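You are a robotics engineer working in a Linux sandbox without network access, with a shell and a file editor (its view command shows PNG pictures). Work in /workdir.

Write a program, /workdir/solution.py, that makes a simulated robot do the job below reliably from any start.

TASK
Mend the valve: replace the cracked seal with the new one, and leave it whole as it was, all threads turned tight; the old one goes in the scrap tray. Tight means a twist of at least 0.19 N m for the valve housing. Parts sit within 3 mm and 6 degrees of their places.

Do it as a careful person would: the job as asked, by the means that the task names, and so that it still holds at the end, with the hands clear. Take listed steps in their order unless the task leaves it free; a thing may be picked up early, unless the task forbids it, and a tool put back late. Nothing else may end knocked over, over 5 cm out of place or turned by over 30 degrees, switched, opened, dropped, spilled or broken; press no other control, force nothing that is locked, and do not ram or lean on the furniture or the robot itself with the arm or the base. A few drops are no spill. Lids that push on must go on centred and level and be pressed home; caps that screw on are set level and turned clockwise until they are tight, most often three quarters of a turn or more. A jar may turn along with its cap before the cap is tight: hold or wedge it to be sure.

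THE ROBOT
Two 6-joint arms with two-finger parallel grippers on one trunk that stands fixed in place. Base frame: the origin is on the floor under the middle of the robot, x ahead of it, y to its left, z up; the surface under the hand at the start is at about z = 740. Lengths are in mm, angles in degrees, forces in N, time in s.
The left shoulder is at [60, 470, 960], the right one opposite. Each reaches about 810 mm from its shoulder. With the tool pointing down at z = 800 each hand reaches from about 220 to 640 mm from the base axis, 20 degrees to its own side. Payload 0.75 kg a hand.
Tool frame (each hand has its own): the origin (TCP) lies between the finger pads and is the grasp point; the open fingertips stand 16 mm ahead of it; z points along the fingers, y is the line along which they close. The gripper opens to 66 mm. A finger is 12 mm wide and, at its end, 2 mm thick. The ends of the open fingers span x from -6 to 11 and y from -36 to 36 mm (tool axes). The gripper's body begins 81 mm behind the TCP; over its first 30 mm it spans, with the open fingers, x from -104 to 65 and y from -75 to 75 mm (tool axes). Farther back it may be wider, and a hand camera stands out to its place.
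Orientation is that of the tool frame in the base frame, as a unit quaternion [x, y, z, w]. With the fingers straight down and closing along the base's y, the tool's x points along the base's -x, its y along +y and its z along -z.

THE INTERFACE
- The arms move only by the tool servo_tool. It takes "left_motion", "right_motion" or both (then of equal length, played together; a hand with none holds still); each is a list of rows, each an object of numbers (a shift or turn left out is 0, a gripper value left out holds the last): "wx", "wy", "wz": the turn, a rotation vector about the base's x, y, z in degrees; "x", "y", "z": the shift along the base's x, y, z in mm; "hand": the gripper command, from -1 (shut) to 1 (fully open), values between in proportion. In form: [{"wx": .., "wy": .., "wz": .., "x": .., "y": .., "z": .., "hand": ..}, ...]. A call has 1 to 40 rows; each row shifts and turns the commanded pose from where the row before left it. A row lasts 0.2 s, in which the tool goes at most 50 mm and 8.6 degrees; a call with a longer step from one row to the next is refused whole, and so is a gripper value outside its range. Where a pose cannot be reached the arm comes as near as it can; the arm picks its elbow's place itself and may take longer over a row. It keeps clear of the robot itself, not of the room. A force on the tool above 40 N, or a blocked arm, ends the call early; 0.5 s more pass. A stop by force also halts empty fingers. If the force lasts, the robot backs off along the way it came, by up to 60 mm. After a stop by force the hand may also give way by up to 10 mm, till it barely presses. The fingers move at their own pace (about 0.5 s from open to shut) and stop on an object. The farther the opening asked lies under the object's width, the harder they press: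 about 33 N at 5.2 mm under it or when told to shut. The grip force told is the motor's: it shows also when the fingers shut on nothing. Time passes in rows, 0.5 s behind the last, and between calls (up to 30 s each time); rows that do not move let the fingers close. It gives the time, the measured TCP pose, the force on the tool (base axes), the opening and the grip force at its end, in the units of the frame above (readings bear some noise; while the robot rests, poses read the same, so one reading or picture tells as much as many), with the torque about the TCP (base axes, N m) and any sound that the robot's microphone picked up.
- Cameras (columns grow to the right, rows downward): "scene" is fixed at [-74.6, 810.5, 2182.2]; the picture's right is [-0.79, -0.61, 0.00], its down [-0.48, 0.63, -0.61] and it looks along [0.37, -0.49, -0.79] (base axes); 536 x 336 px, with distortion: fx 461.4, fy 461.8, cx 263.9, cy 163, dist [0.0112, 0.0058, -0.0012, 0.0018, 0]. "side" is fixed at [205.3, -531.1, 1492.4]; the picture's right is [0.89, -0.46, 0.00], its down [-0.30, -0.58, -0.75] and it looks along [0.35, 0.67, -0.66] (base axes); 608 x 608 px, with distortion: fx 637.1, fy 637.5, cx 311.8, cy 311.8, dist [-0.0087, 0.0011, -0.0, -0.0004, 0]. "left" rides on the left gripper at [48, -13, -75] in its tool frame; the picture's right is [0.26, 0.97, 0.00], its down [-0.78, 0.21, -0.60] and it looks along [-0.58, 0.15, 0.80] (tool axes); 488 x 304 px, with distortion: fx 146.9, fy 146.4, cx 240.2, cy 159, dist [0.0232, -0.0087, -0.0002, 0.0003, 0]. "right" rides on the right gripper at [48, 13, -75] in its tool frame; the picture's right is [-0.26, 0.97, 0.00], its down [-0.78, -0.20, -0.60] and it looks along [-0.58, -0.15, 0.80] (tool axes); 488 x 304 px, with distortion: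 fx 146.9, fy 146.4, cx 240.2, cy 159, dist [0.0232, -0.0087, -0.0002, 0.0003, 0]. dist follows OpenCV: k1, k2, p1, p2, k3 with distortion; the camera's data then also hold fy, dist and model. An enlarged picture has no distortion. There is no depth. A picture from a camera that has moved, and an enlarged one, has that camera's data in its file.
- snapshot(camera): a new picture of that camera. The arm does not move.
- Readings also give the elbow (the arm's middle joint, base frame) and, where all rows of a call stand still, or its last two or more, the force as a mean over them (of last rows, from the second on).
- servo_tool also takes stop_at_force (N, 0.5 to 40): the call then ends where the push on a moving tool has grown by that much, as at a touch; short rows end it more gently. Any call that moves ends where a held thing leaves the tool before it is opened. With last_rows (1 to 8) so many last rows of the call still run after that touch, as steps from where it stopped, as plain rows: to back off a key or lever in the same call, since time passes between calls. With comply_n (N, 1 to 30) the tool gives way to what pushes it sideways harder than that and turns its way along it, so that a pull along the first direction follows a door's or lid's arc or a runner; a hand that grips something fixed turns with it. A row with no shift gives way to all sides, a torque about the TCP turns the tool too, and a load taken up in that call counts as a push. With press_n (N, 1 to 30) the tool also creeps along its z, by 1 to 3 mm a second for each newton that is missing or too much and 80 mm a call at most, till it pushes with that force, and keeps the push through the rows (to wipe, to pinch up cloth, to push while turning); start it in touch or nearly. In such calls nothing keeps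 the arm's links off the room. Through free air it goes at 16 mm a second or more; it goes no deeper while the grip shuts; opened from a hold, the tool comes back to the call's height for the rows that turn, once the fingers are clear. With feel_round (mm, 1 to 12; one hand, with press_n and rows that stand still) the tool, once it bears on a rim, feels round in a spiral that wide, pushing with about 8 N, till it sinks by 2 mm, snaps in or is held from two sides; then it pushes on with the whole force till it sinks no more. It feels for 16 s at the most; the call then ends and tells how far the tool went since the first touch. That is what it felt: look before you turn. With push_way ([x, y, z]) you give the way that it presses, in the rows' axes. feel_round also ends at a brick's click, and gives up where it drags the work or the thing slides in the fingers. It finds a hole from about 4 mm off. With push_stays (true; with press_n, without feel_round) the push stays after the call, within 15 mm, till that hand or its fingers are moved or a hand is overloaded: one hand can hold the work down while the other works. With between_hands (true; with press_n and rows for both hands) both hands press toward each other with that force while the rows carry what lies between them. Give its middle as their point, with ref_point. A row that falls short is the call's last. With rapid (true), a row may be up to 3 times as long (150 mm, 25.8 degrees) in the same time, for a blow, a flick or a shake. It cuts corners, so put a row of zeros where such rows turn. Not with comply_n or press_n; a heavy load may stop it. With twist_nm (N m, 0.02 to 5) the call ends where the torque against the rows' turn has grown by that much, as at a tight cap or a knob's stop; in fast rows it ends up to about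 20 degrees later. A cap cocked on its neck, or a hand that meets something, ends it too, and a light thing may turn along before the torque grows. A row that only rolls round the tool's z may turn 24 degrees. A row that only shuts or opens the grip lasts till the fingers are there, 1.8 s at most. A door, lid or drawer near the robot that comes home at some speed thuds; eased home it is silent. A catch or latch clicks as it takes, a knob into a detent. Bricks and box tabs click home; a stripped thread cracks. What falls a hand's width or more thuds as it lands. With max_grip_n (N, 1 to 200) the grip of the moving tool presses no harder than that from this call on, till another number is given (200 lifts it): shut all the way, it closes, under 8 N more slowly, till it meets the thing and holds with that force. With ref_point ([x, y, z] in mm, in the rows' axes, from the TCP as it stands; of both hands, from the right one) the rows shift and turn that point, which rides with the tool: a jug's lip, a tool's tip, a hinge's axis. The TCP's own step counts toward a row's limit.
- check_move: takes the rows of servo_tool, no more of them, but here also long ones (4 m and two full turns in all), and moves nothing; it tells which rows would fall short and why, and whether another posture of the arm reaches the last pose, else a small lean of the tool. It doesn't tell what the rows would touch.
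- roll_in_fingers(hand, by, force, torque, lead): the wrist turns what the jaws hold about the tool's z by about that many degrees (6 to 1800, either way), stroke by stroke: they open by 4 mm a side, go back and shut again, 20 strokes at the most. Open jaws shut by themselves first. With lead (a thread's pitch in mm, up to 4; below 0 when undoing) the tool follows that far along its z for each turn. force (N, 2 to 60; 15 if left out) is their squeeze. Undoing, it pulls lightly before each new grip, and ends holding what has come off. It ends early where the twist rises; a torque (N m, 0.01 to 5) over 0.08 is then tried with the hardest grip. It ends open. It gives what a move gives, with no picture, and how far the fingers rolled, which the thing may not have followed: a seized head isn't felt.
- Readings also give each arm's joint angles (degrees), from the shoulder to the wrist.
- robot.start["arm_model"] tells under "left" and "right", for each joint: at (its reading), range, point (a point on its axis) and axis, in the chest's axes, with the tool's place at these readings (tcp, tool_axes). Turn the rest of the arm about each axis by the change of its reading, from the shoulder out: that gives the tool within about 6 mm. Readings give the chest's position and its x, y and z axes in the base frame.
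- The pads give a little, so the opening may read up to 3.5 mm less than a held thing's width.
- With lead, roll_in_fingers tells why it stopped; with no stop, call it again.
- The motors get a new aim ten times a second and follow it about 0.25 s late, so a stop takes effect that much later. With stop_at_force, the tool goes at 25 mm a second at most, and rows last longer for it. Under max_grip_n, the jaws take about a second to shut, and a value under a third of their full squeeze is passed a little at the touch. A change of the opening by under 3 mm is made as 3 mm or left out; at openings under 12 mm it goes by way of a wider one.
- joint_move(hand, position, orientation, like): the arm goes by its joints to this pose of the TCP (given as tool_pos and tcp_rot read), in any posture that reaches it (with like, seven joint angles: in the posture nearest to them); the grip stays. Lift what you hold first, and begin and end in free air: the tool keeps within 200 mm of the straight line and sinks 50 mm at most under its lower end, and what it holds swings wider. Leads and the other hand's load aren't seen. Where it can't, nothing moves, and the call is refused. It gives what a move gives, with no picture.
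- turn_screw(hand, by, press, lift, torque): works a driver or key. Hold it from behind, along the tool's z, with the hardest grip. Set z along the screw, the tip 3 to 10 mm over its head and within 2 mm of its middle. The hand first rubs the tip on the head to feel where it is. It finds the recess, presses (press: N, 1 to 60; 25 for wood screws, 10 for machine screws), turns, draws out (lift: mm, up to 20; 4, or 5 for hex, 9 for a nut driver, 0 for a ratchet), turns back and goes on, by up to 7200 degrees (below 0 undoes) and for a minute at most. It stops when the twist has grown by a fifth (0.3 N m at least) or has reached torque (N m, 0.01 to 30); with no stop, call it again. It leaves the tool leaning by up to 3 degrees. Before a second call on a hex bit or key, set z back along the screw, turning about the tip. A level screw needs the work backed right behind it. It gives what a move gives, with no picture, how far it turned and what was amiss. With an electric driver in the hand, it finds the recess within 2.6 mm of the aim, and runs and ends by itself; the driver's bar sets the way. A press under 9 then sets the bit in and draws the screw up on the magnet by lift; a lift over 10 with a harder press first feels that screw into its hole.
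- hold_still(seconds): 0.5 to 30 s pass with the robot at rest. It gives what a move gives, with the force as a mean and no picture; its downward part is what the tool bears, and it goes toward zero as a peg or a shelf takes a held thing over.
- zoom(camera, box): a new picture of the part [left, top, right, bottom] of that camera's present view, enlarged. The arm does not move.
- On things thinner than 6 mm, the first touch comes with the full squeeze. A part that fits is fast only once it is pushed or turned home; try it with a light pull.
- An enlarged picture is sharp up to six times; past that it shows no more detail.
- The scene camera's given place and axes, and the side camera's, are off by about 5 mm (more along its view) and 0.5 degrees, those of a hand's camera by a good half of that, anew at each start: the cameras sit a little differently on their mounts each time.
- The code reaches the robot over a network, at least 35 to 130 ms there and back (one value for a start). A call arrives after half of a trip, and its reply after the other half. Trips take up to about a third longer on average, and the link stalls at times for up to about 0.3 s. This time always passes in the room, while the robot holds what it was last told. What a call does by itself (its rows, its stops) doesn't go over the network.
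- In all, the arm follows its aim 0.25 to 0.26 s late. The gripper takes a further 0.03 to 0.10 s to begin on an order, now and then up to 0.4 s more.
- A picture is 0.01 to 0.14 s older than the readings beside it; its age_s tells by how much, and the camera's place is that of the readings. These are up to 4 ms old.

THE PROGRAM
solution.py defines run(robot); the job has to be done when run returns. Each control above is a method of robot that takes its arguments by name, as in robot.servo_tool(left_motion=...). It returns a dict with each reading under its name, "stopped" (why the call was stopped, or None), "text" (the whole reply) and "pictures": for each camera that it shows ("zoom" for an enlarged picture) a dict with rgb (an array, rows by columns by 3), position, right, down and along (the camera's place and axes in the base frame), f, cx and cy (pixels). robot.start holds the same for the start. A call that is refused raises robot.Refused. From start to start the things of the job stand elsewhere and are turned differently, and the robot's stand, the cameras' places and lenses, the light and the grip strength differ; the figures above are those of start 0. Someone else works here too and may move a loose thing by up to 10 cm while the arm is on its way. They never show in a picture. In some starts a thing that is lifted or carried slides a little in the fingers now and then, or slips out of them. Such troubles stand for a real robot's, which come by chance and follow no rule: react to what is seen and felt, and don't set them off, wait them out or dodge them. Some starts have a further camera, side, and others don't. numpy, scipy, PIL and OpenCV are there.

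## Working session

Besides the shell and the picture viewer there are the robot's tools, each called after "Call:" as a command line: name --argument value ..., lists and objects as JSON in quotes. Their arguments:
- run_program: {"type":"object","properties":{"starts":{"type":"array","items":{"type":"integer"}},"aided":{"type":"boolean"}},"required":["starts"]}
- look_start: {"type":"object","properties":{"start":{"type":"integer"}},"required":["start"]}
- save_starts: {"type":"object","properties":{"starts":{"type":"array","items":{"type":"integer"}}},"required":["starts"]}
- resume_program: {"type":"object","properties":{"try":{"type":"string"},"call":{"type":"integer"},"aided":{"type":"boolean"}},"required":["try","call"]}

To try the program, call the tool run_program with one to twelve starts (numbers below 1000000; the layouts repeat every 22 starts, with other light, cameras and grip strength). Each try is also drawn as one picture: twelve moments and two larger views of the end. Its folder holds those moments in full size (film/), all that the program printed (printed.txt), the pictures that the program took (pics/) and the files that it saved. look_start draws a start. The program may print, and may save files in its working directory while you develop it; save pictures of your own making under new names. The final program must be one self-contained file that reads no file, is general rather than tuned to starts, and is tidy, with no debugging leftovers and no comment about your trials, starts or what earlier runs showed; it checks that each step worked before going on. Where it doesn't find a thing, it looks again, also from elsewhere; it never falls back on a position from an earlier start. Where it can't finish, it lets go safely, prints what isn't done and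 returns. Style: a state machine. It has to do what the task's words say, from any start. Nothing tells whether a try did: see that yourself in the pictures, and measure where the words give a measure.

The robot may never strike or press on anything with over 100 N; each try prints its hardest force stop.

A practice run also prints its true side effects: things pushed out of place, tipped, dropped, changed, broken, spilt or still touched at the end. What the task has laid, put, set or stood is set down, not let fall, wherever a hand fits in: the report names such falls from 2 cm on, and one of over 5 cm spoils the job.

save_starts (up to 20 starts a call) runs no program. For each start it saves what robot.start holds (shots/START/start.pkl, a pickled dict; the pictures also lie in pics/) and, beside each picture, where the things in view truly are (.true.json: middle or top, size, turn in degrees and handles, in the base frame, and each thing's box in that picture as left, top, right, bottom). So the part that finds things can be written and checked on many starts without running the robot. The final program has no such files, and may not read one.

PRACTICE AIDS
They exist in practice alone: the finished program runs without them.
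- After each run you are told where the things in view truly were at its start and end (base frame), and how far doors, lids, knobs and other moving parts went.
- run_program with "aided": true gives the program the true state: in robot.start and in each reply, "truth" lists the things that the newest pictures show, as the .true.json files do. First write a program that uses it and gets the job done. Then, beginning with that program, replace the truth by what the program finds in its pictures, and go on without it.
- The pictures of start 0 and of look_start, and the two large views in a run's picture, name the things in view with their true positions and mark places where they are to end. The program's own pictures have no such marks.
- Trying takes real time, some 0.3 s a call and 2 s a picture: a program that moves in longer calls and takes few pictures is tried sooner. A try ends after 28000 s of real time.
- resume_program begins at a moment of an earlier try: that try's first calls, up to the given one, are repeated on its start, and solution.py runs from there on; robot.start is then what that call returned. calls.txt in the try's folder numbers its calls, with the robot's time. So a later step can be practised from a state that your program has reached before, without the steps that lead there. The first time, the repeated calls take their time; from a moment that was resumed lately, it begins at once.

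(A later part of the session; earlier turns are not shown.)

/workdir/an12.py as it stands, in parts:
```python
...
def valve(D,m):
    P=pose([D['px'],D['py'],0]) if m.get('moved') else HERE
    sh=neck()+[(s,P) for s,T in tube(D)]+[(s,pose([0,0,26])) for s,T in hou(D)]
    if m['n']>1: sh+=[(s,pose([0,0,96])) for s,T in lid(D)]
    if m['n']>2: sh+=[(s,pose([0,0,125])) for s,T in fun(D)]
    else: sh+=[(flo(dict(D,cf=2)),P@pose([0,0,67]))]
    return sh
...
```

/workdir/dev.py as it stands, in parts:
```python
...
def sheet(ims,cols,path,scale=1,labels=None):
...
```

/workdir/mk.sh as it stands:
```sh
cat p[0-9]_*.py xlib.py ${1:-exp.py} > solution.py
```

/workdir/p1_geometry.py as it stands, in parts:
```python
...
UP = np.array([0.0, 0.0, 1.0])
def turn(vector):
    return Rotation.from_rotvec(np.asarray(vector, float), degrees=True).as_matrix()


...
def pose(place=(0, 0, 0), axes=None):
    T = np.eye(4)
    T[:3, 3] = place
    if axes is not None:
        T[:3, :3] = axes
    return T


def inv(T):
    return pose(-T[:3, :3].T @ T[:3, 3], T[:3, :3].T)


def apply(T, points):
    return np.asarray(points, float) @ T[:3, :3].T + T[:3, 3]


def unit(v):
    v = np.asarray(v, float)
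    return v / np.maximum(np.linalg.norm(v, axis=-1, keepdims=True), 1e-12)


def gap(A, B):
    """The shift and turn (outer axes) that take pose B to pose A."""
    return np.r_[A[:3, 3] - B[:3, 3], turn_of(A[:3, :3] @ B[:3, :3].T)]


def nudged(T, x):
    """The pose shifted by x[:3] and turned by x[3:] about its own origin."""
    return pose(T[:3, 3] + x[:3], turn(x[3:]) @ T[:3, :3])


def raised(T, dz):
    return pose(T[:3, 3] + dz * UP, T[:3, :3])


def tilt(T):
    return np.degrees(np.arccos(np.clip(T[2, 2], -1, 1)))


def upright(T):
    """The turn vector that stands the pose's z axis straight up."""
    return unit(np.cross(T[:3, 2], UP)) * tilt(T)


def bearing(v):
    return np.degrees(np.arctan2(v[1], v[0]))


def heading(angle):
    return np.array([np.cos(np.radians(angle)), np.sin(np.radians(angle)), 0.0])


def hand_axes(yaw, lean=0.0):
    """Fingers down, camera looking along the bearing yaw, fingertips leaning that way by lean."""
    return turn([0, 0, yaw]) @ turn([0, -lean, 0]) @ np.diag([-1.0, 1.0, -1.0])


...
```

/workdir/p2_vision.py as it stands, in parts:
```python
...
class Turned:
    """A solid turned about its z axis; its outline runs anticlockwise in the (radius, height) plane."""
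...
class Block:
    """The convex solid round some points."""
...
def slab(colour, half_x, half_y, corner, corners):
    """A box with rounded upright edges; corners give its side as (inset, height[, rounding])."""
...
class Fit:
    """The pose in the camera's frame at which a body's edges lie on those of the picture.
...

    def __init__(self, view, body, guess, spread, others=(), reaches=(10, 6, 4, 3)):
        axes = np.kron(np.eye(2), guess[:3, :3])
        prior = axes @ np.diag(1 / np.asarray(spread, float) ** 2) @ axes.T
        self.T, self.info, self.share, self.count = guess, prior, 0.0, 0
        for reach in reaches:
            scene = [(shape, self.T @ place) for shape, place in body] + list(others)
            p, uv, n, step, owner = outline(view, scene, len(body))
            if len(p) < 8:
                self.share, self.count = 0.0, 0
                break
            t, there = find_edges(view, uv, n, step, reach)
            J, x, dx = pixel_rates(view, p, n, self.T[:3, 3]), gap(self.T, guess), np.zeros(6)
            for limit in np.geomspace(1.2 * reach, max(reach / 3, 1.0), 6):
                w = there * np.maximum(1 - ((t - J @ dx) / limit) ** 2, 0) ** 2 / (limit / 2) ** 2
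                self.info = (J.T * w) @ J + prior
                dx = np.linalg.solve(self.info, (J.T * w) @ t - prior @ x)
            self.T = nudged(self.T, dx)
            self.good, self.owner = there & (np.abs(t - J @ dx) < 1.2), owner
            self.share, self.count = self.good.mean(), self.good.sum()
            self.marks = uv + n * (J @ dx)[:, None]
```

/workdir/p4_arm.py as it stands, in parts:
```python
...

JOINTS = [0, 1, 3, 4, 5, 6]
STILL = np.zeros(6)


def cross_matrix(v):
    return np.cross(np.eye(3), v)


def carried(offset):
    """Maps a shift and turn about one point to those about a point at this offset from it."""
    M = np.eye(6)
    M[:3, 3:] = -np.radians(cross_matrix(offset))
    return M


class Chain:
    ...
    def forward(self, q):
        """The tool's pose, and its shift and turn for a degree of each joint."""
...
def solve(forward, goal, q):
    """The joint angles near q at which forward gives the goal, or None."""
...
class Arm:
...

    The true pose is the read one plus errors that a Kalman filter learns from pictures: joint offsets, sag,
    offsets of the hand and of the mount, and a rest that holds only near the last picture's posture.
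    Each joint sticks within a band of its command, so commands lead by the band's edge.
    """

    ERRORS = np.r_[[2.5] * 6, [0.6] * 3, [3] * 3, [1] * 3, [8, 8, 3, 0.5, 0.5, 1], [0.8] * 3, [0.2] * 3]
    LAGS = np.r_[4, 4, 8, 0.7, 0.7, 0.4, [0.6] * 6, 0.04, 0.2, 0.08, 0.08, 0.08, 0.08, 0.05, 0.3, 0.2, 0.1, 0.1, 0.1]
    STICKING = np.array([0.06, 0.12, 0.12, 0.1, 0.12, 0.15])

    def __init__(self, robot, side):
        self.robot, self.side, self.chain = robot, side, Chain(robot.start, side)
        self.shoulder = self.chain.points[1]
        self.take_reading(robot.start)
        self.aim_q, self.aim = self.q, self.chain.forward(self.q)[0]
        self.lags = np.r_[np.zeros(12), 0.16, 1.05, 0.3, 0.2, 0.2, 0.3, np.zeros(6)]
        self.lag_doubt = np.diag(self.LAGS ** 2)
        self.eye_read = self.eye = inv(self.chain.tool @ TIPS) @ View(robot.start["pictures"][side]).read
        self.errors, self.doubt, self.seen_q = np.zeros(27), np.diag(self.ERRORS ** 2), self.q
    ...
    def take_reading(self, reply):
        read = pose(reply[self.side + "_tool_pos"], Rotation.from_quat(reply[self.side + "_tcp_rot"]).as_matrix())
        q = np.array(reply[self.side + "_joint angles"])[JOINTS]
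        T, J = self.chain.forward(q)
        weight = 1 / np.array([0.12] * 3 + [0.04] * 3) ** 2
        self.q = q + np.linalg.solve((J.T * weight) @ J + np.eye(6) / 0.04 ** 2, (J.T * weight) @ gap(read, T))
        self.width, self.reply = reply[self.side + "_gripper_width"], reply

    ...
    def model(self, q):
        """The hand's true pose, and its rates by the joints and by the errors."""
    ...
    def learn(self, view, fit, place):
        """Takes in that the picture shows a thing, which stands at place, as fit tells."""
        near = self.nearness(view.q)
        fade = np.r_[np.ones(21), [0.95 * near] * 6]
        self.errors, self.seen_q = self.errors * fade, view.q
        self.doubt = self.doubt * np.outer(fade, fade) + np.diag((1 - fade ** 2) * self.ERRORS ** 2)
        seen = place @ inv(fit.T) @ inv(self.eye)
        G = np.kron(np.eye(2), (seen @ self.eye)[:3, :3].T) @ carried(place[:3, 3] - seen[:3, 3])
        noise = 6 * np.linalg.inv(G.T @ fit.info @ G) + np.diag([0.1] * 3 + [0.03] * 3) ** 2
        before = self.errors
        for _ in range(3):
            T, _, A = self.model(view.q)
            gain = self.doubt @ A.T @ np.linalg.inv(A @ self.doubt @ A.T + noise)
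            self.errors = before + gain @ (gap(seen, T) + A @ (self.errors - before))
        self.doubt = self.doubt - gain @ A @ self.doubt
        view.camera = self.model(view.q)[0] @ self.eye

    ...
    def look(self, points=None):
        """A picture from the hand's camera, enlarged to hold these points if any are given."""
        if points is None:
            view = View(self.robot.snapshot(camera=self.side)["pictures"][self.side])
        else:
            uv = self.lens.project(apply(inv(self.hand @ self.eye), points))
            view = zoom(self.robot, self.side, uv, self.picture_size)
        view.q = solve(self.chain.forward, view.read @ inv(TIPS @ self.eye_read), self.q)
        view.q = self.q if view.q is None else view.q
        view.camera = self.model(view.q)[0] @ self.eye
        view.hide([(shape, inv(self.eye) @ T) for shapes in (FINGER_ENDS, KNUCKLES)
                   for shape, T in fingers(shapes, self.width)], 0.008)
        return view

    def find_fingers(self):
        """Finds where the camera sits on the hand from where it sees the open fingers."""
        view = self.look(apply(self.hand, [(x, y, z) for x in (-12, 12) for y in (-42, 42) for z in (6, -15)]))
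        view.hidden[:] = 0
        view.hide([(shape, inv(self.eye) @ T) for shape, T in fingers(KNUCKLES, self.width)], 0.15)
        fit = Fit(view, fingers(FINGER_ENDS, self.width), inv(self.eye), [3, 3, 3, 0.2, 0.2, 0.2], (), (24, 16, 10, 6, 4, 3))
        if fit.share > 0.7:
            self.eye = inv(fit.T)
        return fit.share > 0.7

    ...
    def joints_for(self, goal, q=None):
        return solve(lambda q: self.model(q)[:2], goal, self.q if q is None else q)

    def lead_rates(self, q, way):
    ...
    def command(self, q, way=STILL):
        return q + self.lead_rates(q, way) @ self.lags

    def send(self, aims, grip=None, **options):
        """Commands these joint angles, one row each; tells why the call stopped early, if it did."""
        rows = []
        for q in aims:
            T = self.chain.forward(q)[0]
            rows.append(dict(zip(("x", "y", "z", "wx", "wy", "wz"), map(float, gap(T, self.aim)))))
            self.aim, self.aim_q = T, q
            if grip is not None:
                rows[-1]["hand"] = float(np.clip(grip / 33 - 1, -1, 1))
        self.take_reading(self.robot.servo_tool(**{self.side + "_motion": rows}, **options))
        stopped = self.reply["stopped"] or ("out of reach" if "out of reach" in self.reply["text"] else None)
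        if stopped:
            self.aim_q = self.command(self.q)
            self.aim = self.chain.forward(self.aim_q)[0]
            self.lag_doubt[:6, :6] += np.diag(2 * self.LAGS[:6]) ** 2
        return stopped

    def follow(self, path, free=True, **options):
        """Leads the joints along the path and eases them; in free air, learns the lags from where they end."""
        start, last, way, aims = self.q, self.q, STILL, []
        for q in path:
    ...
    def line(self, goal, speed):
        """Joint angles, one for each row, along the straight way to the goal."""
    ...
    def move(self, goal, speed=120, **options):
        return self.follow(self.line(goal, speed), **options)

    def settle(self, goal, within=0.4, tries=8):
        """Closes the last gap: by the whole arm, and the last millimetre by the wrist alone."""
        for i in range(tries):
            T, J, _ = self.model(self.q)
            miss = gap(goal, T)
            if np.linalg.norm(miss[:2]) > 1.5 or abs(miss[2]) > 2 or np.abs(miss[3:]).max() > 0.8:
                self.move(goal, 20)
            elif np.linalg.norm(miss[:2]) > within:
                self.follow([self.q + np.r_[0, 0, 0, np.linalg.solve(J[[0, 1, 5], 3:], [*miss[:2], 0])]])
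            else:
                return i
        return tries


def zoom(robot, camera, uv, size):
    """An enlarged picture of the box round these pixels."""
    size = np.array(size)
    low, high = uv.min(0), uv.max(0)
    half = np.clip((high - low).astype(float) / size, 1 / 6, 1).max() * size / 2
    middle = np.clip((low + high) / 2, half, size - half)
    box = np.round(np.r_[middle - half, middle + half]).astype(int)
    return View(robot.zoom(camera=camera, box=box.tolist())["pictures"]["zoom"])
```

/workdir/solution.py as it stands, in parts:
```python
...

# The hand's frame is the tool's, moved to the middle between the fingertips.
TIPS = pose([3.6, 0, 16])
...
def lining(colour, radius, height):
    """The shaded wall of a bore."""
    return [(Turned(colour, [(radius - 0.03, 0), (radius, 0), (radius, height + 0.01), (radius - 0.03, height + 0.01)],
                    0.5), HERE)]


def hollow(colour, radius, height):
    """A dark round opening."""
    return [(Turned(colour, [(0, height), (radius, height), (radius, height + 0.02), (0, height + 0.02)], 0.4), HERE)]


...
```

Call:
resume_program --try "044_start3" --call 64 --aided true

```text
start 3: the program ran to its end; ended at 144 s after 49 calls; force stops 0; side effects: fv seal is still touched; picture: runs/045_start3/film.png
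truly, at the start (base frame, mm): valve piston middle [520.0, 310.0, 822.0], turned -90.0 degrees; new seal middle [368.0, 131.0, 762.0], turned -86.0 degrees; backing collar middle [520.0, 310.0, 799.0], turned -90.0 degrees; valve housing middle [520.0, 310.0, 804.0], turned -90.0 degrees; housing lid middle [520.0, 310.0, 845.0], turned -90.0 degrees; overflow funnel middle [520.0, 310.0, 884.0], turned -90.0 degrees; cracked seal middle [520.0, 310.0, 789.0], turned -90.0 degrees; scrap top [520.0, -180.0, 744.0], turned -90.0 degrees; seal stand middle [368.0, 131.0, 753.0], turned -86.0 degrees; scrap tray middle [520.0, -180.0, 752.0], turned -90.0 degrees
truly, at the end (base frame, mm): valve piston middle [520.0, 310.0, 822.0], turned -91.0 degrees; new seal middle [519.0, 310.0, 860.0], turned -66.0 degrees; backing collar middle [520.0, 310.0, 799.0], turned -91.0 degrees; valve housing middle [520.0, 310.0, 804.0], turned -90.0 degrees; housing lid middle [520.0, 310.0, 845.0], turned -90.0 degrees; overflow funnel middle [371.0, 439.0, 759.0], turned -90.0 degrees; cracked seal middle [520.0, 310.0, 789.0], turned -91.0 degrees; scrap top [520.0, -180.0, 744.0], turned -90.0 degrees; seal stand middle [367.0, 131.0, 753.0], turned -86.0 degrees; leaflet middle [758.0, 148.0, 873.0], turned -97.0 degrees; scrap tray middle [520.0, -180.0, 752.0], turned -90.0 degrees
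4 side [ 0.5  0.5  0.2 -0. ] [-2.  2.  5.] new seal[520 310 876]/0/y-66 piston[520 310 822]/1/y-91  
  left 16.7 went 0.3 f 0.8 side [ 0.1  0.1  0.  -0. ] [-1. -0.  7.] new seal[520 310 876]/0/y-66 piston[520 310 822]/1/y-91  
  left 16.5 went 0.1 f 2.0 side [-0.1 -0.3 -0.1 -0. ] [-1.  0.  8.] new seal[520 310 876]/0/y-66 piston[520 310 822]/1/y-91  
  left 16.4 went 0.8 f 3.4 side [-0.2 -0.1 -0.   0. ] [-1.  1.  8.] new seal[520 310 875]/0/y-66 piston[520 310 822]/1/y-91  
  left 15.6 went 0.1 f 4.1 side [-0.4 -0.1  0.   0.1] [ 2. -1. 12.] new seal[520 310 875]/0/y-66 piston[520 310 822]/1/y-91  
  left 15.5 went 0.2 f 5.5 side [-0.3 -0.   0.1  0.1] [ 7. -2. 14.] new seal[520 311 875]/0/y-66 piston[520 310 822]/0/y-91  
  left 15.3 went 0.2 f 6.8 side [-0.4 -0.7 -0.1  0.1] [ 6. -1. 14.] new seal[520 310 874]/0/y-66 piston[520 310 822]/0/y-91  
  left 15.1 went 0.6 f 8.1 side [ 0.  -0.3 -0.   0. ] [-7.  3. 13.] new seal[520 310 874]/0/y-66 piston[520 310 822]/0/y-91  
  left 14.5 went 0.1 f 9.1 side [-0.  -0.3 -0.  -0. ] [ 2.  1. 16.] new seal[520 310 874]/0/y-66 piston[520 310 822]/0/y-91  
  left 14.4 went 1.2 f 10.4 side [-0.1 -0.3 -0.   0. ] [-2.  2. 14.] new seal[520 310 873]/0/y-66 piston[520 310 822]/0/y-91  
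  left 13.2 went 0.1 f 10.7 side [-0.1 -0.1  0.   0.1] [-9.  5. 13.] new seal[520 310 873]/0/y-66 piston[520 310 822]/0/y-91  
  left 13.1 went -0.1 f 12.1 side [ 0.1  0.1 -0.  -0.2] [10. -2. 11.] new seal[520 310 873]/0/y-66 piston[520 310 822]/0/y-91  
  left 13.2 went 0.0 f 13.7 side [ 0.   0.1 -0.  -0.2] [17. -5. 10.] new seal[520 310 872]/0/y-66 piston[520 310 822]/0/y-91  
  left 13.1 went 3.6 f 15.2 side [0.1 0.  0.1 0.1] [-7.  4. 14.] new seal[519 310 869]/0/y-66 piston[520 310 822]/0/y-91  
  left 9.5 went 0.2 f 13.1 side [ 0.3 -0.2 -0.1 -0.2] [ 5. -0. 17.] new seal[519 310 869]/0/y-66 piston[520 310 822]/0/y-91  
  left 9.4 went 0.8 f 14.4 side [ 0.2 -0.1 -0.1 -0.1] [ 9. -2. 14.] new seal[519 310 868]/0/y-66 piston[520 310 822]/0/y-91  
  left 8.5 went 5.1 f 15.1 side [ 0.2 -0.1 -0.  -0. ] [-6.  3. 14.] new seal[518 310 863]/0/y-66 piston[519 310 822]/0/y-91  
  left 3.4 went 1.7 f 11.4 side [ 1.2  0.2  0.1 -0.1] [-10.   5.  14.] new seal[520 310 861]/0/y-66 piston[520 310 822]/1/y-91  
  left 1.7 went 1.3 f 11.2 side [-0.6 -0.2  0.   0.1] [ 6. -2. 19.] new seal[520 310 860]/0/y-66 piston[520 310 822]/0/y-91  
  left 0.4 went 0.2 f 11.5 side [-0.3  0.6  0.1 -0. ] [17. -6.  9.] new seal[519 310 860]/0/y-66 piston[520 310 822]/0/y-91
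```

```bash
cd /workdir && ls shots/0 shots/0/pics && cat > an14.py <<'EOF'
from dev import *
for n in range(22):
    T={}
    for f in glob.glob('shots/%d/pics/*.true.json'%n):
        d=json.load(open(f)); d=d['things'] if isinstance(d,dict) and 'things' in d else d
        for t in d: T[t['name']]=t
    g=lambda k: np.array(T[k]['centre'][:2]) if k in T and 'centre' in T[k] else np.array([np.nan]*2)
    s=g('seal stand'); v=g('valve housing'); st=pickle.load(open('shots/%d/start.pkl'%n,'rb'))
    print(n,'valve',v,'L%d'%np.hypot(*(v-[60,470])),'stand',s,s-v,'L%.0f R%.0f'%(np.hypot(*(s-[60,470])),np.hypot(*(s-[60,-470]))),'tray',g('scrap tray'),'leaf',g('leaflet'),T.get('leaflet',{}).get('yaw'),list(st['pictures']),np.round(st['left_tool_pos']),np.round(st['right_tool_pos']))
print(st['arm_model']['right']['range'], [k for k in T])
EOF
python3 an14.py
```

```text
shots/0:
pics
start.pkl

shots/0/pics:
000_left.json
000_left.png
000_left.true.json
000_right.json
000_right.png
000_right.true.json
000_scene.json
000_scene.png
000_scene.true.json
000_side.json
000_side.png
000_side.true.json
0 valve [570. 260.] L551 stand [489.  21.] [ -81. -239.] L621 R652 tray [ 570. -230.] leaf [nan nan] None ['scene', 'right', 'left', 'side'] [ 391.  324. 1102.] [ 353.  -31. 1023.]
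1 valve [520. 310.] L487 stand [532.  38.] [  12. -272.] L640 R693 tray [ 520. -180.] leaf [nan nan] None ['scene', 'right', 'left', 'side'] [ 414.  406. 1063.] [ 354.  -17. 1022.]
2 valve [470. 210.] L485 stand [435. -18.] [ -35. -228.] L615 R587 tray [ 470. -280.] leaf [675. 166.] -77.0 ['scene', 'right', 'left', 'side'] [ 292.  202. 1142.] [ 349.  -60. 1024.]
3 valve [520. 310.] L487 stand [368. 131.] [-152. -179.] L458 R675 tray [ 520. -180.] leaf [nan nan] None ['scene', 'right', 'left', 'side'] [ 396.  386. 1058.] [ 289.   20. 1022.]
4 valve [520. 310.] L487 stand [493. 149.] [ -27. -161.] L539 R755 tray [ 520. -180.] leaf [nan nan] None ['scene', 'right', 'left', 'side'] [ 364.  455. 1105.] [ 290.   -8. 1071.]
5 valve [570. 310.] L534 stand [438.  92.] [-132. -218.] L535 R677 tray [ 570. -180.] leaf [nan nan] None ['scene', 'right', 'left', 'side'] [ 315.  311. 1057.] [ 352.  -35. 1024.]
6 valve [470. 310.] L440 stand [427.  78.] [ -43. -232.] L537 R660 tray [ 470. -180.] leaf [nan nan] None ['scene', 'right', 'left', 'side'] [ 316.  332. 1118.] [ 290.    1. 1050.]
7 valve [570. 260.] L551 stand [466. -18.] [-104. -278.] L635 R608 tray [ 570. -230.] leaf [741.  -8.] -91.0 ['scene', 'right', 'left', 'side'] [ 402.  397. 1047.] [ 349.  -60. 1024.]
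8 valve [570. 310.] L534 stand [420. 139.] [-150. -171.] L489 R707 tray [ 570. -180.] leaf [nan nan] None ['scene', 'right', 'left', 'side'] [ 299.  293. 1136.] [ 353.  -32. 1023.]
9 valve [520. 360.] L472 stand [435. 167.] [ -85. -193.] L482 R739 tray [ 520. -130.] leaf [nan nan] None ['scene', 'right', 'left', 'side'] [ 308.  472. 1049.] [ 289.   10. 1023.]
10 valve [470. 310.] L440 stand [nan nan] [nan nan] Lnan Rnan tray [ 470. -180.] leaf [nan nan] None ['scene', 'right', 'left', 'side'] [ 369.  451. 1111.] [ 396. -471. 1036.]
11 valve [520. 310.] L487 stand [523.  87.] [   3. -223.] L601 R724 tray [ 520. -180.] leaf [nan nan] None ['scene', 'right', 'left', 'side'] [ 297.  363. 1077.] [ 290.  -11. 1063.]
12 valve [520. 260.] L505 stand [519. -58.] [  -1. -318.] L700 R617 tray [ 520. -230.] leaf [nan nan] None ['scene', 'right', 'left', 'side'] [ 328.  260. 1073.] [ 289.   13. 1023.]
13 valve [470. 310.] L440 stand [nan nan] [nan nan] Lnan Rnan tray [ 470. -180.] leaf [nan nan] None ['scene', 'right', 'left', 'side'] [ 297.  357. 1102.] [ 396. -470. 1036.]
14 valve [520. 260.] L505 stand [463.  38.] [ -57. -222.] L591 R648 tray [ 520. -230.] leaf [nan nan] None ['scene', 'right', 'left', 'side'] [ 276.  223. 1132.] [ 350.  -52. 1024.]
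15 valve [570. 310.] L534 stand [603.  35.] [  33. -275.] L696 R742 tray [nan nan] leaf [nan nan] None ['scene', 'right', 'left', 'side'] [ 385.  368. 1070.] [ 290.   -9. 1050.]
16 valve [520. 210.] L528 stand [ 498. -105.] [ -22. -315.] L723 R570 tray [nan nan] leaf [nan nan] None ['scene', 'right', 'left', 'side'] [ 329.  259. 1097.] [ 287.  -40. 1048.]
17 valve [520. 310.] L487 stand [543. -11.] [  23. -321.] L682 R666 tray [ 520. -180.] leaf [nan nan] None ['scene', 'right', 'left', 'side'] [ 328.  313. 1120.] [ 290.   16. 1023.]
18 valve [520. 310.] L487 stand [491. 124.] [ -29. -186.] L553 R734 tray [ 520. -180.] leaf [nan nan] None ['scene', 'right', 'left', 'side'] [ 361.  393. 1100.] [ 290.   -2. 1024.]
19 valve [470. 260.] L460 stand [485.  89.] [  15. -171.] L571 R702 tray [ 470. -230.] leaf [nan nan] None ['scene', 'right', 'left', 'side'] [ 368.  396. 1116.] [ 290.   -2. 1024.]
20 valve [470. 260.] L460 stand [448.   4.] [ -22. -256.] L606 R613 tray [ 470. -230.] leaf [726.  51.] -97.0 ['scene', 'right', 'left', 'side'] [ 343.  386. 1054.] [ 354.  -14. 1022.]
21 valve [520. 210.] L528 stand [424. -82.] [ -96. -292.] L661 R532 tray [ 520. -280.] leaf [716.  -1.] -85.0 ['scene', 'right', 'left', 'side'] [ 359.  293. 1104.] [ 354.  -19. 1022.]
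[[-175.0, 175.0], [-104.0, 70.0], [0.0, 0.0], [2.0, 178.0], [-175.0, 175.0], [-105.0, 126.0], [-175.0, 175.0]] ['valve piston', 'new seal', 'valve housing', 'housing lid', 'overflow funnel', 'cracked seal', 'scrap', 'seal stand', 'leaflet', 'scrap tray']
```

```bash
cd /workdir && mkdir -p old && cp p*.py xlib.py old/ && python3 - <<'EOF'
import re
s=open('p2_vision.py').read()
s=s.replace('''    def __init__(self, view, body, guess, spread, others=(), reaches=(10, 6, 4, 3)):
        axes = np.kron(np.eye(2), guess[:3, :3])
        prior = axes @ np.diag(1 / np.asarray(spread, float) ** 2) @ axes.T
        self.T, self.info, self.share, self.count = guess, prior, 0.0, 0
        for reach in reaches:
''','''    def __init__(self, view, body, guess, spread, others=()):
        axes = np.kron(np.eye(2), guess[:3, :3])
        prior = axes @ np.diag(1 / np.asarray(spread, float) ** 2) @ axes.T
        self.T, self.info, self.share, self.count = guess, prior, 0.0, 0
        widest = np.clip(1.3 * max(spread[:3]) * view.f[0] / np.linalg.norm(guess[:3, 3]), 10, 40)
        for reach in np.round(np.geomspace(widest, 3, int(2.3 * np.log(widest / 3)) + 2)):
''')
open('p2_vision.py','w').write(s)
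EOF
cat > p3_things.py <<'EOF'
# ---------------------------------------------------------------- the things of the job

TABLE = 740.0
HERE = np.eye(4)


def both_fingers(points):
    return [Block("black", np.array(points, float) * [1, side, 1]) for side in (1, -1)]


# The hand's frame is the tool's, moved to the middle between the fingertips.
TIPS = pose([3.6, 0, 16])
FINGER_ENDS = both_fingers([(x, y, 0) for x in (-5, 5) for y in (0.1, 1.7)]
                           + [(15.1, 6, -54), (15.7, 25.2, -54), (-24.3, 5.4, -54), (-24, 22, -54)])
KNUCKLES = both_fingers([(x, y, z) for x, z in ((15, -54), (19, -60), (21, -72), (16, -84), (-32, -84), (-30, -66))
                         for y in (6, 27)])


def fingers(shapes, width):
    return [(shape, pose([0, side * width / 2, 0])) for shape, side in zip(shapes, (1, -1))]


def placed(body, T):
    return [(shape, T @ place) for shape, place in body]


def solid(colour, corners, light=1.0):
    return [(Turned(colour, corners, light), HERE)]


def lining(colour, radius, height):
    """The shaded wall of a bore."""
    return solid(colour, [(radius - 0.03, 0), (radius, 0), (radius, height + 0.01), (radius - 0.03, height + 0.01)], 0.5)


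def hollow(colour, radius, height):
    """A dark round opening."""
    return solid(colour, [(0, height), (radius, height), (radius, height + 0.02), (0, height + 0.02)], 0.4)


class Thing:
    """Something rigid, with its origin in the middle of its underside, that rides on a carrier.

    tips is the height at which the fingertips take it, width how wide it is there, seat its height on the piston.
    """

    def __init__(self, name, colour, radius, height, shapes, tips=0, width=0, seat=0):
        self.name, self.colour, self.radius, self.height, self.shapes = name, colour, radius, height, shapes
        self.tips, self.width, self.seat = tips, width, seat
        self.carrier, self.offset, self.riders = None, HERE, []

    @property
    def place(self):
        return self.offset if self.carrier is None else self.carrier.place @ self.offset

    def put(self, carrier, offset):
        if self.carrier is not None:
            self.carrier.riders.remove(self)
        self.carrier, self.offset = carrier, offset
        if carrier is not None:
            carrier.riders.append(self)

    def leave(self, carrier, place):
        self.put(carrier, inv(carrier.place) @ place)

    def body(self, without=None):
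        return self.shapes + [piece for rider in self.riders if rider is not without
                              for piece in placed(rider.body(without), rider.offset)]

    def corners(self):
        """Points round the thing and its riders, in its own frame."""
        own = [self.radius * heading(a) + z * UP for a in range(0, 360, 45) for z in (0, self.height)]
        return np.vstack([own] + [apply(rider.offset, rider.corners()) for rider in self.riders])


def make_valve():
    block = [(slab("wood", 62, 62, 3, [(0, 0, 1.1), (0, 19.8, 1.4)]), HERE)]
    base = solid("grey", [(0, 19.8), (42.1, 19.8), (42.1, 25.8, 0.8), (25.7, 25.8), (25.7, 35), (20.5, 35),
                          (20.5, 47, 0.8), (16.5, 47), (16.5, 29), (0, 29)])
    return Thing("valve", "wood", 88, 20, block + base)


def make_stand():
    return Thing("stand", "wood", 32, 27, solid("wood", [(0, 0), (32, 0), (32, 7.5, 0.8), (17, 7.5), (17, 20, 1),
                                                         (11, 20), (11, 27, 1.5), (0, 27)]))


def make_tray():
    return Thing("tray", "yellow", 80, 25, [(slab("yellow", 50, 65, 10, [(0, 0, 2), (0, 25, 1)]), HERE)])


def make_housing():
    return Thing("housing", "white", 29.5, 76, lining("white", 26.5, 76)
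                 + solid("white", [(26.5, 0), (29.46, 0, 0.5), (29.46, 76, 0.7), (26.5, 76)]), 62, 59)


def make_piston():
    return Thing("piston", "white", 16, 106, hollow("white", 8.9, 106)
                 + solid("white", [(0, 0), (16.1, 0, 1), (16.1, 18), (12.13, 18), (12.13, 106, 1.2), (0, 106)]), 88, 24)


def make_seal(name, colour):
    return Thing(name, colour, 25, 4, solid(colour, [(12.55, 0), (25.05, 0, 1.05), (25.05, 4, 1.05), (12.55, 4)]),
                 -2, 50, 18)


def make_collar():
    return Thing("collar", "orange", 22, 16, lining("orange", 12.8, 16)
                 + solid("orange", [(12.8, 0), (22.1, 0, 0.6), (22.1, 3.4, 0.8), (17.1, 3.4), (17.1, 16, 1.2),
                                    (12.8, 16)]), 6.5, 34, 22)


def make_float():
    return Thing("float", "blue", 24, 24, lining("blue", 12.8, 24)
                 + solid("blue", [(12.8, 0), (24, 0, 2), (24, 24, 2), (12.8, 24)]), 7, 48, 38)


def make_lid():
    return Thing("lid", "grey", 29.5, 18, lining("grey", 13, 18)
                 + solid("grey", [(13, 0), (26, 0), (26, 6), (29.45, 6), (29.45, 18, 2.3), (13, 18)]), 8.5, 59, 62)


def make_funnel():
    return Thing("funnel", "green", 19, 38, hollow("green", 16.6, 38)
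                 + solid("green", [(0, 0), (8.8, 0), (8.8, 10), (12.7, 10), (12.7, 24), (19, 34.5), (19, 38, 0.5),
                                   (0, 38)]), 23, 26, 96)
EOF
grep -n "funnel" runs/02[0-8]*/printed.txt | head -20; grep -rn " w [0-9]" runs/01*/printed.txt | grep -i -E "funnel|grip" | head -5 | cut -c1-220
```

```text
runs/020_start1/printed.txt:1:funnel 2.0 funnel[ -1  -2 179]/0 piston[ 0  1 82]/0 lid[  0   0 105]/0
runs/020_start1/printed.txt:2:set funnel t 48.2 [370.4 439.9 762.9] tilt [-0.2 -0.1] yaw 0.1 lead [ 0.1  0.5  0.  -0.3 -0.4  0.2] F [-3.5, -0.7, 10.4] M [0.2, 0.34, 0.01] w 35.5 28.8  
runs/021_start1/printed.txt:1:funnel 9.0 funnel[  2  -1 177]/0 piston[ 0  1 82]/0 lid[  0   0 105]/0
runs/021_start1/printed.txt:2:set funnel t 53.8 [370.2 440.1 763.3] tilt [-0.1  0.1] yaw -0.2 lead [ 0.1  0.5  0.1 -0.2 -0.7  0.5] F [-4.6, -0.2, 7.5] M [0.11, -0.17, -0.02] w 35.7 28.8  
runs/022_start1/printed.txt:1:funnel 4.0 funnel[  0   0 177]/0 piston[ 0  1 82]/0 lid[  0   0 105]/0
runs/022_start1/printed.txt:6:[('valve piston', [32.0, 32.0, 106.0]), ('new seal', [50.0, 50.0, 4.0]), ('backing collar', [44.0, 44.0, 16.0]), ('valve float', [48.0, 48.0, 24.0]), ('valve housing', [59.0, 59.0, 76.0]), ('housing lid', [59.0, 59.0, 18.0]), ('overflow funnel', [38.0, 36.0, 38.0]), ('cracked seal', [50.0, 50.0, 4.0]), ('scrap', [124.0, 94.0]), ('seal stand', [64.0, 64.0, 27.0]), ('scrap tray', [130.0, 100.0, 25.0]), ('leaflet', [420.0, 193.0, 265.0])]
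runs/023_start1/printed.txt:1:funnel 6.0 funnel[ -1   0 176]/1 piston[ 0  1 82]/0 lid[  0   0 105]/0
runs/023_start23/printed.txt:1:funnel 6.0 funnel[ -2  -1 180]/1 piston[ 0  1 82]/0 lid[  0   0 105]/0
runs/023_start3/printed.txt:1:funnel 6.0 funnel[ -3   0 179]/1 piston[ 0  0 82]/1 lid[  0   0 105]/0
runs/023_start4/printed.txt:1:funnel 8.0 funnel[  0  -1 176]/1 piston[ 0  1 82]/1 lid[  0   0 105]/0
runs/023_start45/printed.txt:1:funnel 2.0 funnel[ -1   0 179]/1 piston[ 0  1 82]/1 lid[  0   0 105]/0
runs/023_start67/printed.txt:1:funnel 8.0 funnel[  2  -1 178]/1 piston[ 0  0 82]/1 lid[  0   0 105]/0
runs/026_start1/printed.txt:1:funnel 2.0 funnel[ -1   1 178]/0 piston[ 0  1 82]/0 lid[  0   0 105]/0
runs/027_start1/printed.txt:1:funnel 2.0 funnel[  0   0 178]/0 piston[ 0  1 82]/0 lid[  0   0 105]/0
runs/010_start1/printed.txt:3:grip t 28.0 [519.2 310.2 890.4] tilt [0.  0.2] yaw 0.0 lead [ 0.  -0.   0.1 -0.1 -0.3  0. ] F [-6.6, 3.0, -0.1] M [0.01, -0.2, 0.0] w 37.1 13.4  
runs/017_start1/printed.txt:2:set funnel t 39.5 [371.2 439.4 762. ] tilt [ 0.  -0.2] yaw -0.3 lead [-0.1  0.3  0.1  0.1 -0.2  0.2] F [-1.8, 0.2, 6.3] M [0.11, 0.31, -0.05] w 35.2 28.7  
runs/017_start1/printed.txt:6:grip t 66.6 [520.2 310.1 845.4] tilt [-0.1 -0.2] yaw -0.2 lead [ 0.   0.1 -0.1 -0.1  0.1  0.2] F [-3.1, 0.6, -0.5] M [-0.02, -0.31, -0.01] w 57.4 28.5  
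runs/017_start1/printed.txt:14:grip t 151.2 [533.1 306.5 907.5] tilt [-2.4 -8.1] yaw 0.8 lead [ 0.2  0.   0.   0.2 -0.1  0.4] F [-7.5, 3.5, -1.2] M [-0.12, -0.24, -0.01] w 0.0 20.0  ['stops so far: 17, the hardest at 48 
runs/018_start1/printed.txt:2:set funnel t 43.9 [372.7 438.8 761.7] tilt [-0.1 -0.1] yaw -0.2 lead [-0.1  0.   0.5 -0.1 -0.4  0.2] F [6.9, -1.7, 5.2] M [0.2, 0.55, -0.01] w 35.2 28.6  
```

```bash
cd /workdir && python3 - <<'EOF'
s=open('p3_things.py').read()
s=s.replace("(0, 38)]), 23, 26, 96)","(0, 38)]), 23, 36.5, 96)")
open('p3_things.py','w').write(s)
s=open('p4_arm.py').read()
s=s.replace('''JOINTS = [0, 1, 3, 4, 5, 6]
STILL = np.zeros(6)
''','''JOINTS = [0, 1, 3, 4, 5, 6]
STILL = np.zeros(6)


class Trouble(Exception):
    """A step did not work."""
''')
s=s.replace('''    STICKING = np.array([0.06, 0.12, 0.12, 0.1, 0.12, 0.15])
''','''    STICKING = np.array([0.06, 0.12, 0.12, 0.1, 0.12, 0.15])
    STIFFNESS = np.array([150, 240, 280, 60, 200, 60])
''')
s=s.replace('''    @property
    def hand(self):
        return self.model(self.q)[0]

    def learn(self, view, fit, place):
        """Takes in that the picture shows a thing, which stands at place, as fit tells."""
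''','''    @property
    def place(self):
        return self.model(self.q)[0]

    def learn(self, view, fit, place, loose):
        """Takes in that the picture shows a thing at place, as fit tells; of a loose one only height and tilt count."""
''')
s=s.replace('''        before = self.errors
''','''        if loose:
            slack = 50 * carried(seen[:3, 3] - place[:3, 3])[:, [0, 1, 5]]
            noise = noise + slack @ slack.T
        before = self.errors
''')
s=s.replace("self.hand","self.place")
s=s.replace("[3, 3, 3, 0.2, 0.2, 0.2], (), (24, 16, 10, 6, 4, 3))","[4, 4, 4, 0.2, 0.2, 0.2])")
s=s.replace('''        return solve(lambda q: self.model(q)[:2], goal, self.q if q is None else q)
''','''        q = solve(lambda q: self.model(q)[:2], goal, self.q if q is None else q)
        if q is None:
            raise Trouble(f"the {self.side} hand does not reach {goal[:3, 3].round()}")
        return q
''')
s=s.replace('''        if stopped:
            self.aim_q = self.command(self.q)
            self.aim = self.chain.forward(self.aim_q)[0]
            self.lag_doubt[:6, :6] += np.diag(2 * self.LAGS[:6]) ** 2
        return stopped
''','''        if stopped:
            self.lose_aim()
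        return stopped

    def lose_aim(self):
        self.aim_q = self.command(self.q)
        self.aim = self.chain.forward(self.aim_q)[0]
        self.lag_doubt[:6, :6] += np.diag(2 * self.LAGS[:6]) ** 2
''')
s=s.replace('''        return tries


def zoom''','''        return tries

    def swing(self, goal, like):
        """Goes to the goal by the joints, in the posture near like."""
        q = self.joints_for(goal, like)
        T = self.chain.forward(self.command(q))[0]
        self.take_reading(self.robot.joint_move(hand=self.side, position=T[:3, 3].tolist(),
                                                orientation=Rotation.from_matrix(T[:3, :3]).as_quat().tolist(),
                                                like=np.insert(q, 2, 0).tolist()))
        self.lose_aim()

    def shove(self, goal, way, most, step):
        """Goes straight to the goal, along way, pushing with up to most newtons; tells how far it fell short."""
        force, trim, stalls = 0.0, np.zeros(6), 0
        for _ in range(150):
            T, J, _ = self.model(self.q)
            left = (goal[:3, 3] - T[:3, 3]) @ way
            if left < 0.4 or stalls > 2:
                break
            trim = np.clip(0.9 * trim + 0.4 * gap(pose(goal[:3, 3] - left * way, goal[:3, :3]), T), -3, 3)
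            q = self.joints_for(nudged(pose(goal[:3, 3] - max(left - step, 0) * way, goal[:3, :3]), trim))
            give = np.degrees(np.degrees(way @ J[:3]) / 1000 / self.STIFFNESS)
            if self.send([self.command(q, np.clip((q - self.q) / 0.05, -1, 1)) + force * give] * 2):
                force, stalls = 0.5 * force, stalls + 1
                continue
            went = (self.place[:3, 3] - T[:3, 3]) @ way
            stalls += force >= most and went < 0.3
            force = np.clip(force + min(step, left) - went, 0, most)
        self.send([self.command(self.q)] * 2)
        return (goal[:3, 3] - self.place[:3, 3]) @ way


def zoom''')
open('p4_arm.py','w').write(s)
EOF
cat > p5_hands.py <<'EOF'
# ---------------------------------------------------------------- what a hand can do

def stood(T, z=TABLE):
    """The pose set upright at this height."""
    return pose([T[0, 3], T[1, 3], z], turn(upright(T)) @ T[:3, :3])


def turned_about(T, point, vector):
    return pose(point) @ pose(axes=turn(vector)) @ pose(-np.asarray(point, float)) @ T


class Hand(Arm):
    """An arm that sees, takes and lays the things on a table."""

    def __init__(self, robot, side, table):
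        super().__init__(robot, side)
        self.table, self.riders = table, []

    @property
    def held(self):
        return self.riders[0] if self.riders else None

    def heard(self, sound):
        return any(line.startswith("heard") and sound in line for line in self.reply["text"].split("\n"))

    def axes_at(self, point, lean=0.0, twist=0.0):
        """The hand's axes with its camera looking away from the shoulder."""
        return hand_axes(bearing(point - self.shoulder) + twist, lean)

    # Seeing.

    def fit(self, thing, shift, tip, points=None):
        """Looks at a thing that may be off by shift (mm) and tip (degrees), and fits its shape."""
        place = thing.place
        view = self.look(apply(place, thing.corners() * [1 + shift / thing.radius, 1 + shift / thing.radius, 1])
                         if points is None else points)
        eye = inv(view.camera)
        others = [piece for other in self.table.riders + self.riders
                  if other is not thing and np.linalg.norm((other.place - place)[:2, 3]) < 200
                  for piece in placed(other.body(thing), eye @ other.place)]
        spin = tip if isinstance(thing.shapes[0][0], Block) else 0.01
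        return view, Fit(view, thing.body(), eye @ place, [shift] * 3 + [tip, tip, spin], others)

    def sight(self, thing, shift=5, tip=1.5, loose=True):
        """Looks at a thing that stands on the table, and learns from it where it and the hand are."""
        view, fit = self.fit(thing, shift, tip)
        if fit.share < 0.55 or fit.count < 25:
            return False
        self.learn(view, fit, stood(view.camera @ fit.T) if loose else thing.place, loose)
        if loose:
            thing.put(self.table, stood(view.camera @ fit.T))
        return True

    def check_hold(self):
        """Measures how the held thing lies in the fingers."""
        thing = self.held
        for shift, tip in ((3, 4), (8, 12)):
            fit = self.fit(thing, shift, tip)[1]
            if fit.share > 0.7:
                thing.put(self, self.eye @ fit.T)
                return
        raise Trouble(f"the {thing.name} is not in the hand as it should be")

    # Moving.

    def straight(self, goal, speed=120, **options):
        stopped = self.move(goal, speed, **options)
        if stopped:
            raise Trouble(stopped)

    def clear_height(self, a, b):
        """How high the fingertips must be to pass from a to b over all that stands on the table."""
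        body = [(45, 0), (65, 35), (120, 85)]
        if self.held:
            body.append((self.held.radius + 8, apply(self.held.place, self.held.corners())[:, 2].min() - self.place[2, 3]))
        way = a[:2] + np.linspace(0, 1, 40)[:, None] * (b - a)[:2]
        tops = [(np.linalg.norm(way - thing.place[:2, 3], axis=1).min() - thing.radius, thing.corners()[:, 2].max())
                for thing in self.table.riders] + [(0, 5)]
        return TABLE + 15 + max(top - height for far, top in tops for radius, height in body if far < radius)

    def go(self, goal, speed=120):
        """Goes to the goal: up, across and down as far as needed."""
        here = self.place
        height = self.clear_height(here[:3, 3], goal[:3, 3])
        if np.linalg.norm((goal - here)[:2, 3]) > 12:
            if here[2, 3] < height - 3:
                self.straight(raised(here, height - here[2, 3]), min(speed, 60))
            if goal[2, 3] < height - 3:
                self.straight(raised(goal, height - goal[2, 3]), speed)
                speed = min(speed, 60)
        self.straight(goal, speed)

    def carrying(self, place, axes):
        """The hand's pose, with about these axes, that has the held thing on the axis of place."""
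        T = pose(axes=axes) @ self.held.offset
        swing = np.cross(T[:3, 2], place[:3, 2])
        R = turn(unit(swing) * np.degrees(np.arcsin(np.linalg.norm(swing))))
        return pose(place[:3, 3] - R @ T[:3, 3], R @ axes)

    # Taking and laying.

    def jaws(self, width, force=200):
        self.send([self.aim_q] * (3 if width else 8), grip=width, max_grip_n=force)

    def close_on(self, thing, width=None):
        self.jaws(0)
        if not -4 < self.width - (width or thing.width) < 2:
            raise Trouble(f"the fingers missed the {thing.name}")

    def release(self, carrier, place=None):
        thing = self.held
        thing.leave(carrier, thing.place if place is None else place)
        self.jaws(66)

    def lay(self, spot, floor=TABLE):
        """Sets the held thing down on a spot of the table and lets go."""
        thing, axes = self.held, self.axes_at(spot)
        place = pose([*spot[:2], floor])
        self.go(self.carrying(raised(place, 20), axes), 90)
        self.check_hold()
        self.straight(self.carrying(raised(place, 5), axes), 30)
        self.straight(self.carrying(raised(place, -2.5), axes), 15, free=False)
        self.release(self.table, stood(thing.place, floor))
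        self.straight(raised(self.place, floor + thing.corners()[:, 2].max() + 15 - self.place[2, 3]), 50)
EOF
cat > xlib.py <<'EOF'
import pickle, io, sys, copyreg, os
np.set_printoptions(precision=2,suppress=True,linewidth=200)
LOG=[]; DEV=dict(n=0,quiet=False)
def keep(view,tag,fit=None,**k):
    LOG.append(dict(tag=tag,rgb=view.rgb,f=view.f,c=view.c,dist=view.dist,hidden=view.hidden,camera=view.camera,marks=getattr(fit,'marks',None),good=getattr(fit,'good',None),**k))
def flush(): pickle.dump(LOG,open('log.pkl','wb'))
class Counted:
    def __init__(s,robot): s.r=robot; s.start=robot.start; s.Refused=robot.Refused
    def __getattr__(s,k):
        if k.startswith('__') or k=='r': raise AttributeError(k)
        f=getattr(s.r,k)
        def g(*a,**kw):
            DEV['n']+=1; r=f(*a,**kw)
            if 'truth' in r and r.get('pictures'): DEV['truth']={t['name']:t for t in r['truth'] if 'centre' in t}
            snd=[l for l in r['text'].split('\n') if l.startswith('heard')]
            if snd or r.get('stopped') or 'out of reach' in r['text']: print('   ! call',DEV['n'],k,snd or '',(r.get('stopped') or '')[:90],'REACH' if 'out of reach' in r['text'] else '')
            return r
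        return g
NAMES={'piston':'valve piston','new seal':'new seal','cracked seal':'cracked seal','collar':'backing collar','float':'valve float','housing':'valve housing','lid':'housing lid','funnel':'overflow funnel','stand':'seal stand','tray':'scrap tray','valve':'valve housing'}
def miss(thing,T):
    t=DEV.get('truth',{}).get(NAMES[thing.name])
    if not t: return ''
    return 'err %s tilt %.1f/%d'%((apply(T,[0,0,64 if thing.name=='valve' else thing.height/2])-t['centre']).round(1),tilt(T),t['tilt'])
_fit=Hand.fit
def logged_fit(self,thing,*a,**k):
    view,fit=_fit(self,thing,*a,**k); keep(view,'%s %s %.2f'%(self.side[0],thing.name,fit.share),fit,T=fit.T)
    if not DEV['quiet']: print('   #%d %s fit %s %.2f n%d'%(len(LOG)-1,self.side[0],thing.name,fit.share,fit.count),gap(view.camera@fit.T,thing.place).round(1)[:5],miss(thing,view.camera@fit.T))
    return view,fit
Hand.fit=logged_fit
def tr(a,*names):
    T={t['name']:t for t in a.robot.snapshot(camera=a.side)['truth'] if 'centre' in t}
    return ' '.join('%s%s/%d/y%d'%(n,np.array(t['centre']).astype(int),t['tilt'],t['yaw']) for n in names for k,t in T.items() if k.endswith(n))
def F(a): return np.array(a.reply[a.side+'_wrist_force'])
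def status(a,tag=''):
    H=a.place; print(tag,'t',a.reply['t'],H[:3,3].round(1),'q',a.q.round(),'F',F(a),'M',a.reply[a.side+'_moment'],'w',a.width)
def snap(a,tag,pts=None): keep(a.look(pts),tag)
class P(pickle.Pickler):
    def persistent_id(s,o):
        if isinstance(o,Counted): return 'robot'
        if isinstance(o,type) and globals().get(o.__name__) is o and o.__module__==Hand.__module__: return o.__name__
def save(name,obj):
    f=io.BytesIO(); P(f).dump((obj,DEV['n'])); open(name+'.pkl','wb').write(f.getvalue()); print('saved',name,'at call',DEV['n'])
def restore(robot,path):
    u=pickle.Unpickler(open('/workdir/runs/'+path+'.pkl','rb')); c=Counted(robot); u.persistent_load=lambda k: c if k=='robot' else globals()[k]
    obj,DEV['n']=u.load(); return obj
def run(robot):
    try: test(robot)
    finally: flush()
EOF
cat > showlog.py <<'EOF'
from dev import *
d=sys.argv[1] if len(sys.argv)>1 and sys.argv[1]!='-' else sorted(glob.glob('runs/*'))[-1]
if not os.path.isdir(d): d=sorted(glob.glob('runs/'+d+'*'))[-1]
L=pickle.load(open(d+'/log.pkl','rb'))
idx=eval(sys.argv[2]) if len(sys.argv)>2 else range(len(L))
idx=list(range(len(L)))[idx] if isinstance(idx,slice) else list(idx)
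print(d,len(L))
def im(e):
    i=e['rgb'].copy()
    if e.get('marks') is not None and len(sys.argv)<4:
        for u,g in zip(e['marks'],e['good']): cv2.circle(i,tuple(int(v) for v in np.clip(u,-999,999)*16),16,(255,0,255) if g else (255,255,0),-1,cv2.LINE_AA,4)
    return i
sheet([im(L[i]) for i in idx],3,'pics/a.png',1,['%d %s'%(i,L[i]['tag']) for i in idx])
EOF
cat > exp.py <<'EOF'
class J: pass
def setup(robot):
    j=J(); robot=Counted(robot)
    j.table=Thing('table','table',0,0,[]); j.L=Hand(robot,'left',j.table); j.R=Hand(robot,'right',j.table)
    j.valve,j.stand,j.tray,j.housing,j.piston,j.collar,j.float,j.lid,j.funnel=make_valve(),make_stand(),make_tray(),make_housing(),make_piston(),make_collar(),make_float(),make_lid(),make_funnel()
    j.old,j.new=make_seal('cracked seal','black'),make_seal('new seal','red')
    T={t['name']:t for t in robot.start['truth'] if 'centre' in t}
    for t in (j.valve,j.stand,j.tray): t.put(j.table,pose([*T[NAMES[t.name]]['centre'][:2],TABLE]))
    j.housing.put(j.valve,pose([0,0,26])); j.piston.put(j.valve,pose([0,0,29])); j.lid.put(j.valve,pose([0,0,96])); j.new.put(j.stand,pose([0,0,20]))
    for t in (j.old,j.collar,j.float,j.funnel): t.put(j.piston,pose([0,0,t.seat]))
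    return j
def test(robot):
    j=setup(robot); L,R=j.L,j.R; V=j.valve.place[:3,3]
    at=lambda off,yaw=0,lean=0: pose(V+off,hand_axes(yaw,lean))
    L.straight(at([-50,0,220])); print(L.find_fingers()); L.sight(j.valve,20,5,False)
    for off,yaw,lean in (([-90,90,130],-40,0),([-80,-50,160],30,15),([0,0,190],0,0)):
        L.straight(at(off,yaw,lean)); L.sight(j.valve,loose=False)
    L.settle(at([0,0,175])); L.straight(at([0,0,148]),30); L.close_on(j.funnel)
    H=L.place; q=L.q
    for z in np.arange(1,40,1.0):
        qn=L.joints_for(raised(turned_about(H,V+[0,0,135],[3,0,0]),z),q); L.send([L.command(qn,np.sign(qn-q)*(abs(qn-q)>.03))]*2); q=qn
        if L.heard('pop'): break
    j.funnel.put(L,inv(H)@j.funnel.place); L.straight(at([0,0,180]),30,free=False); L.check_hold()
    L.lay(V+[-150,130,0]); L.sight(j.funnel)
    R.straight(pose([330,-280,960],R.axes_at(np.array([330,-280,0.])))); print(R.find_fingers())
    L.go(at([0,0,160])); L.sight(j.valve,loose=False); L.settle(at([0,0,145])); L.straight(at([0,0,117]),30); L.settle(at([0,0,117])); L.close_on(j.piston)
    save('tube',j)
    j.piston.leave(L,j.piston.place); j.lid.put(j.piston,pose([0,0,62]))
    for z in (125,135,150,170,205):
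        print(z,L.shove(at([0,0,z]),UP,25,2.5),F(L),tr(L,'piston','lid','float','cracked seal','housing'))
    L.check_hold()
    M=np.array([400,60,TABLE+150]); L.go(L.carrying(pose(M),L.axes_at(M)),80); L.check_hold(); status(L); print(tr(L,'piston','lid','float','cracked seal'))
    save('meet',j)
EOF
sh mk.sh
```

```text
(no output)
```

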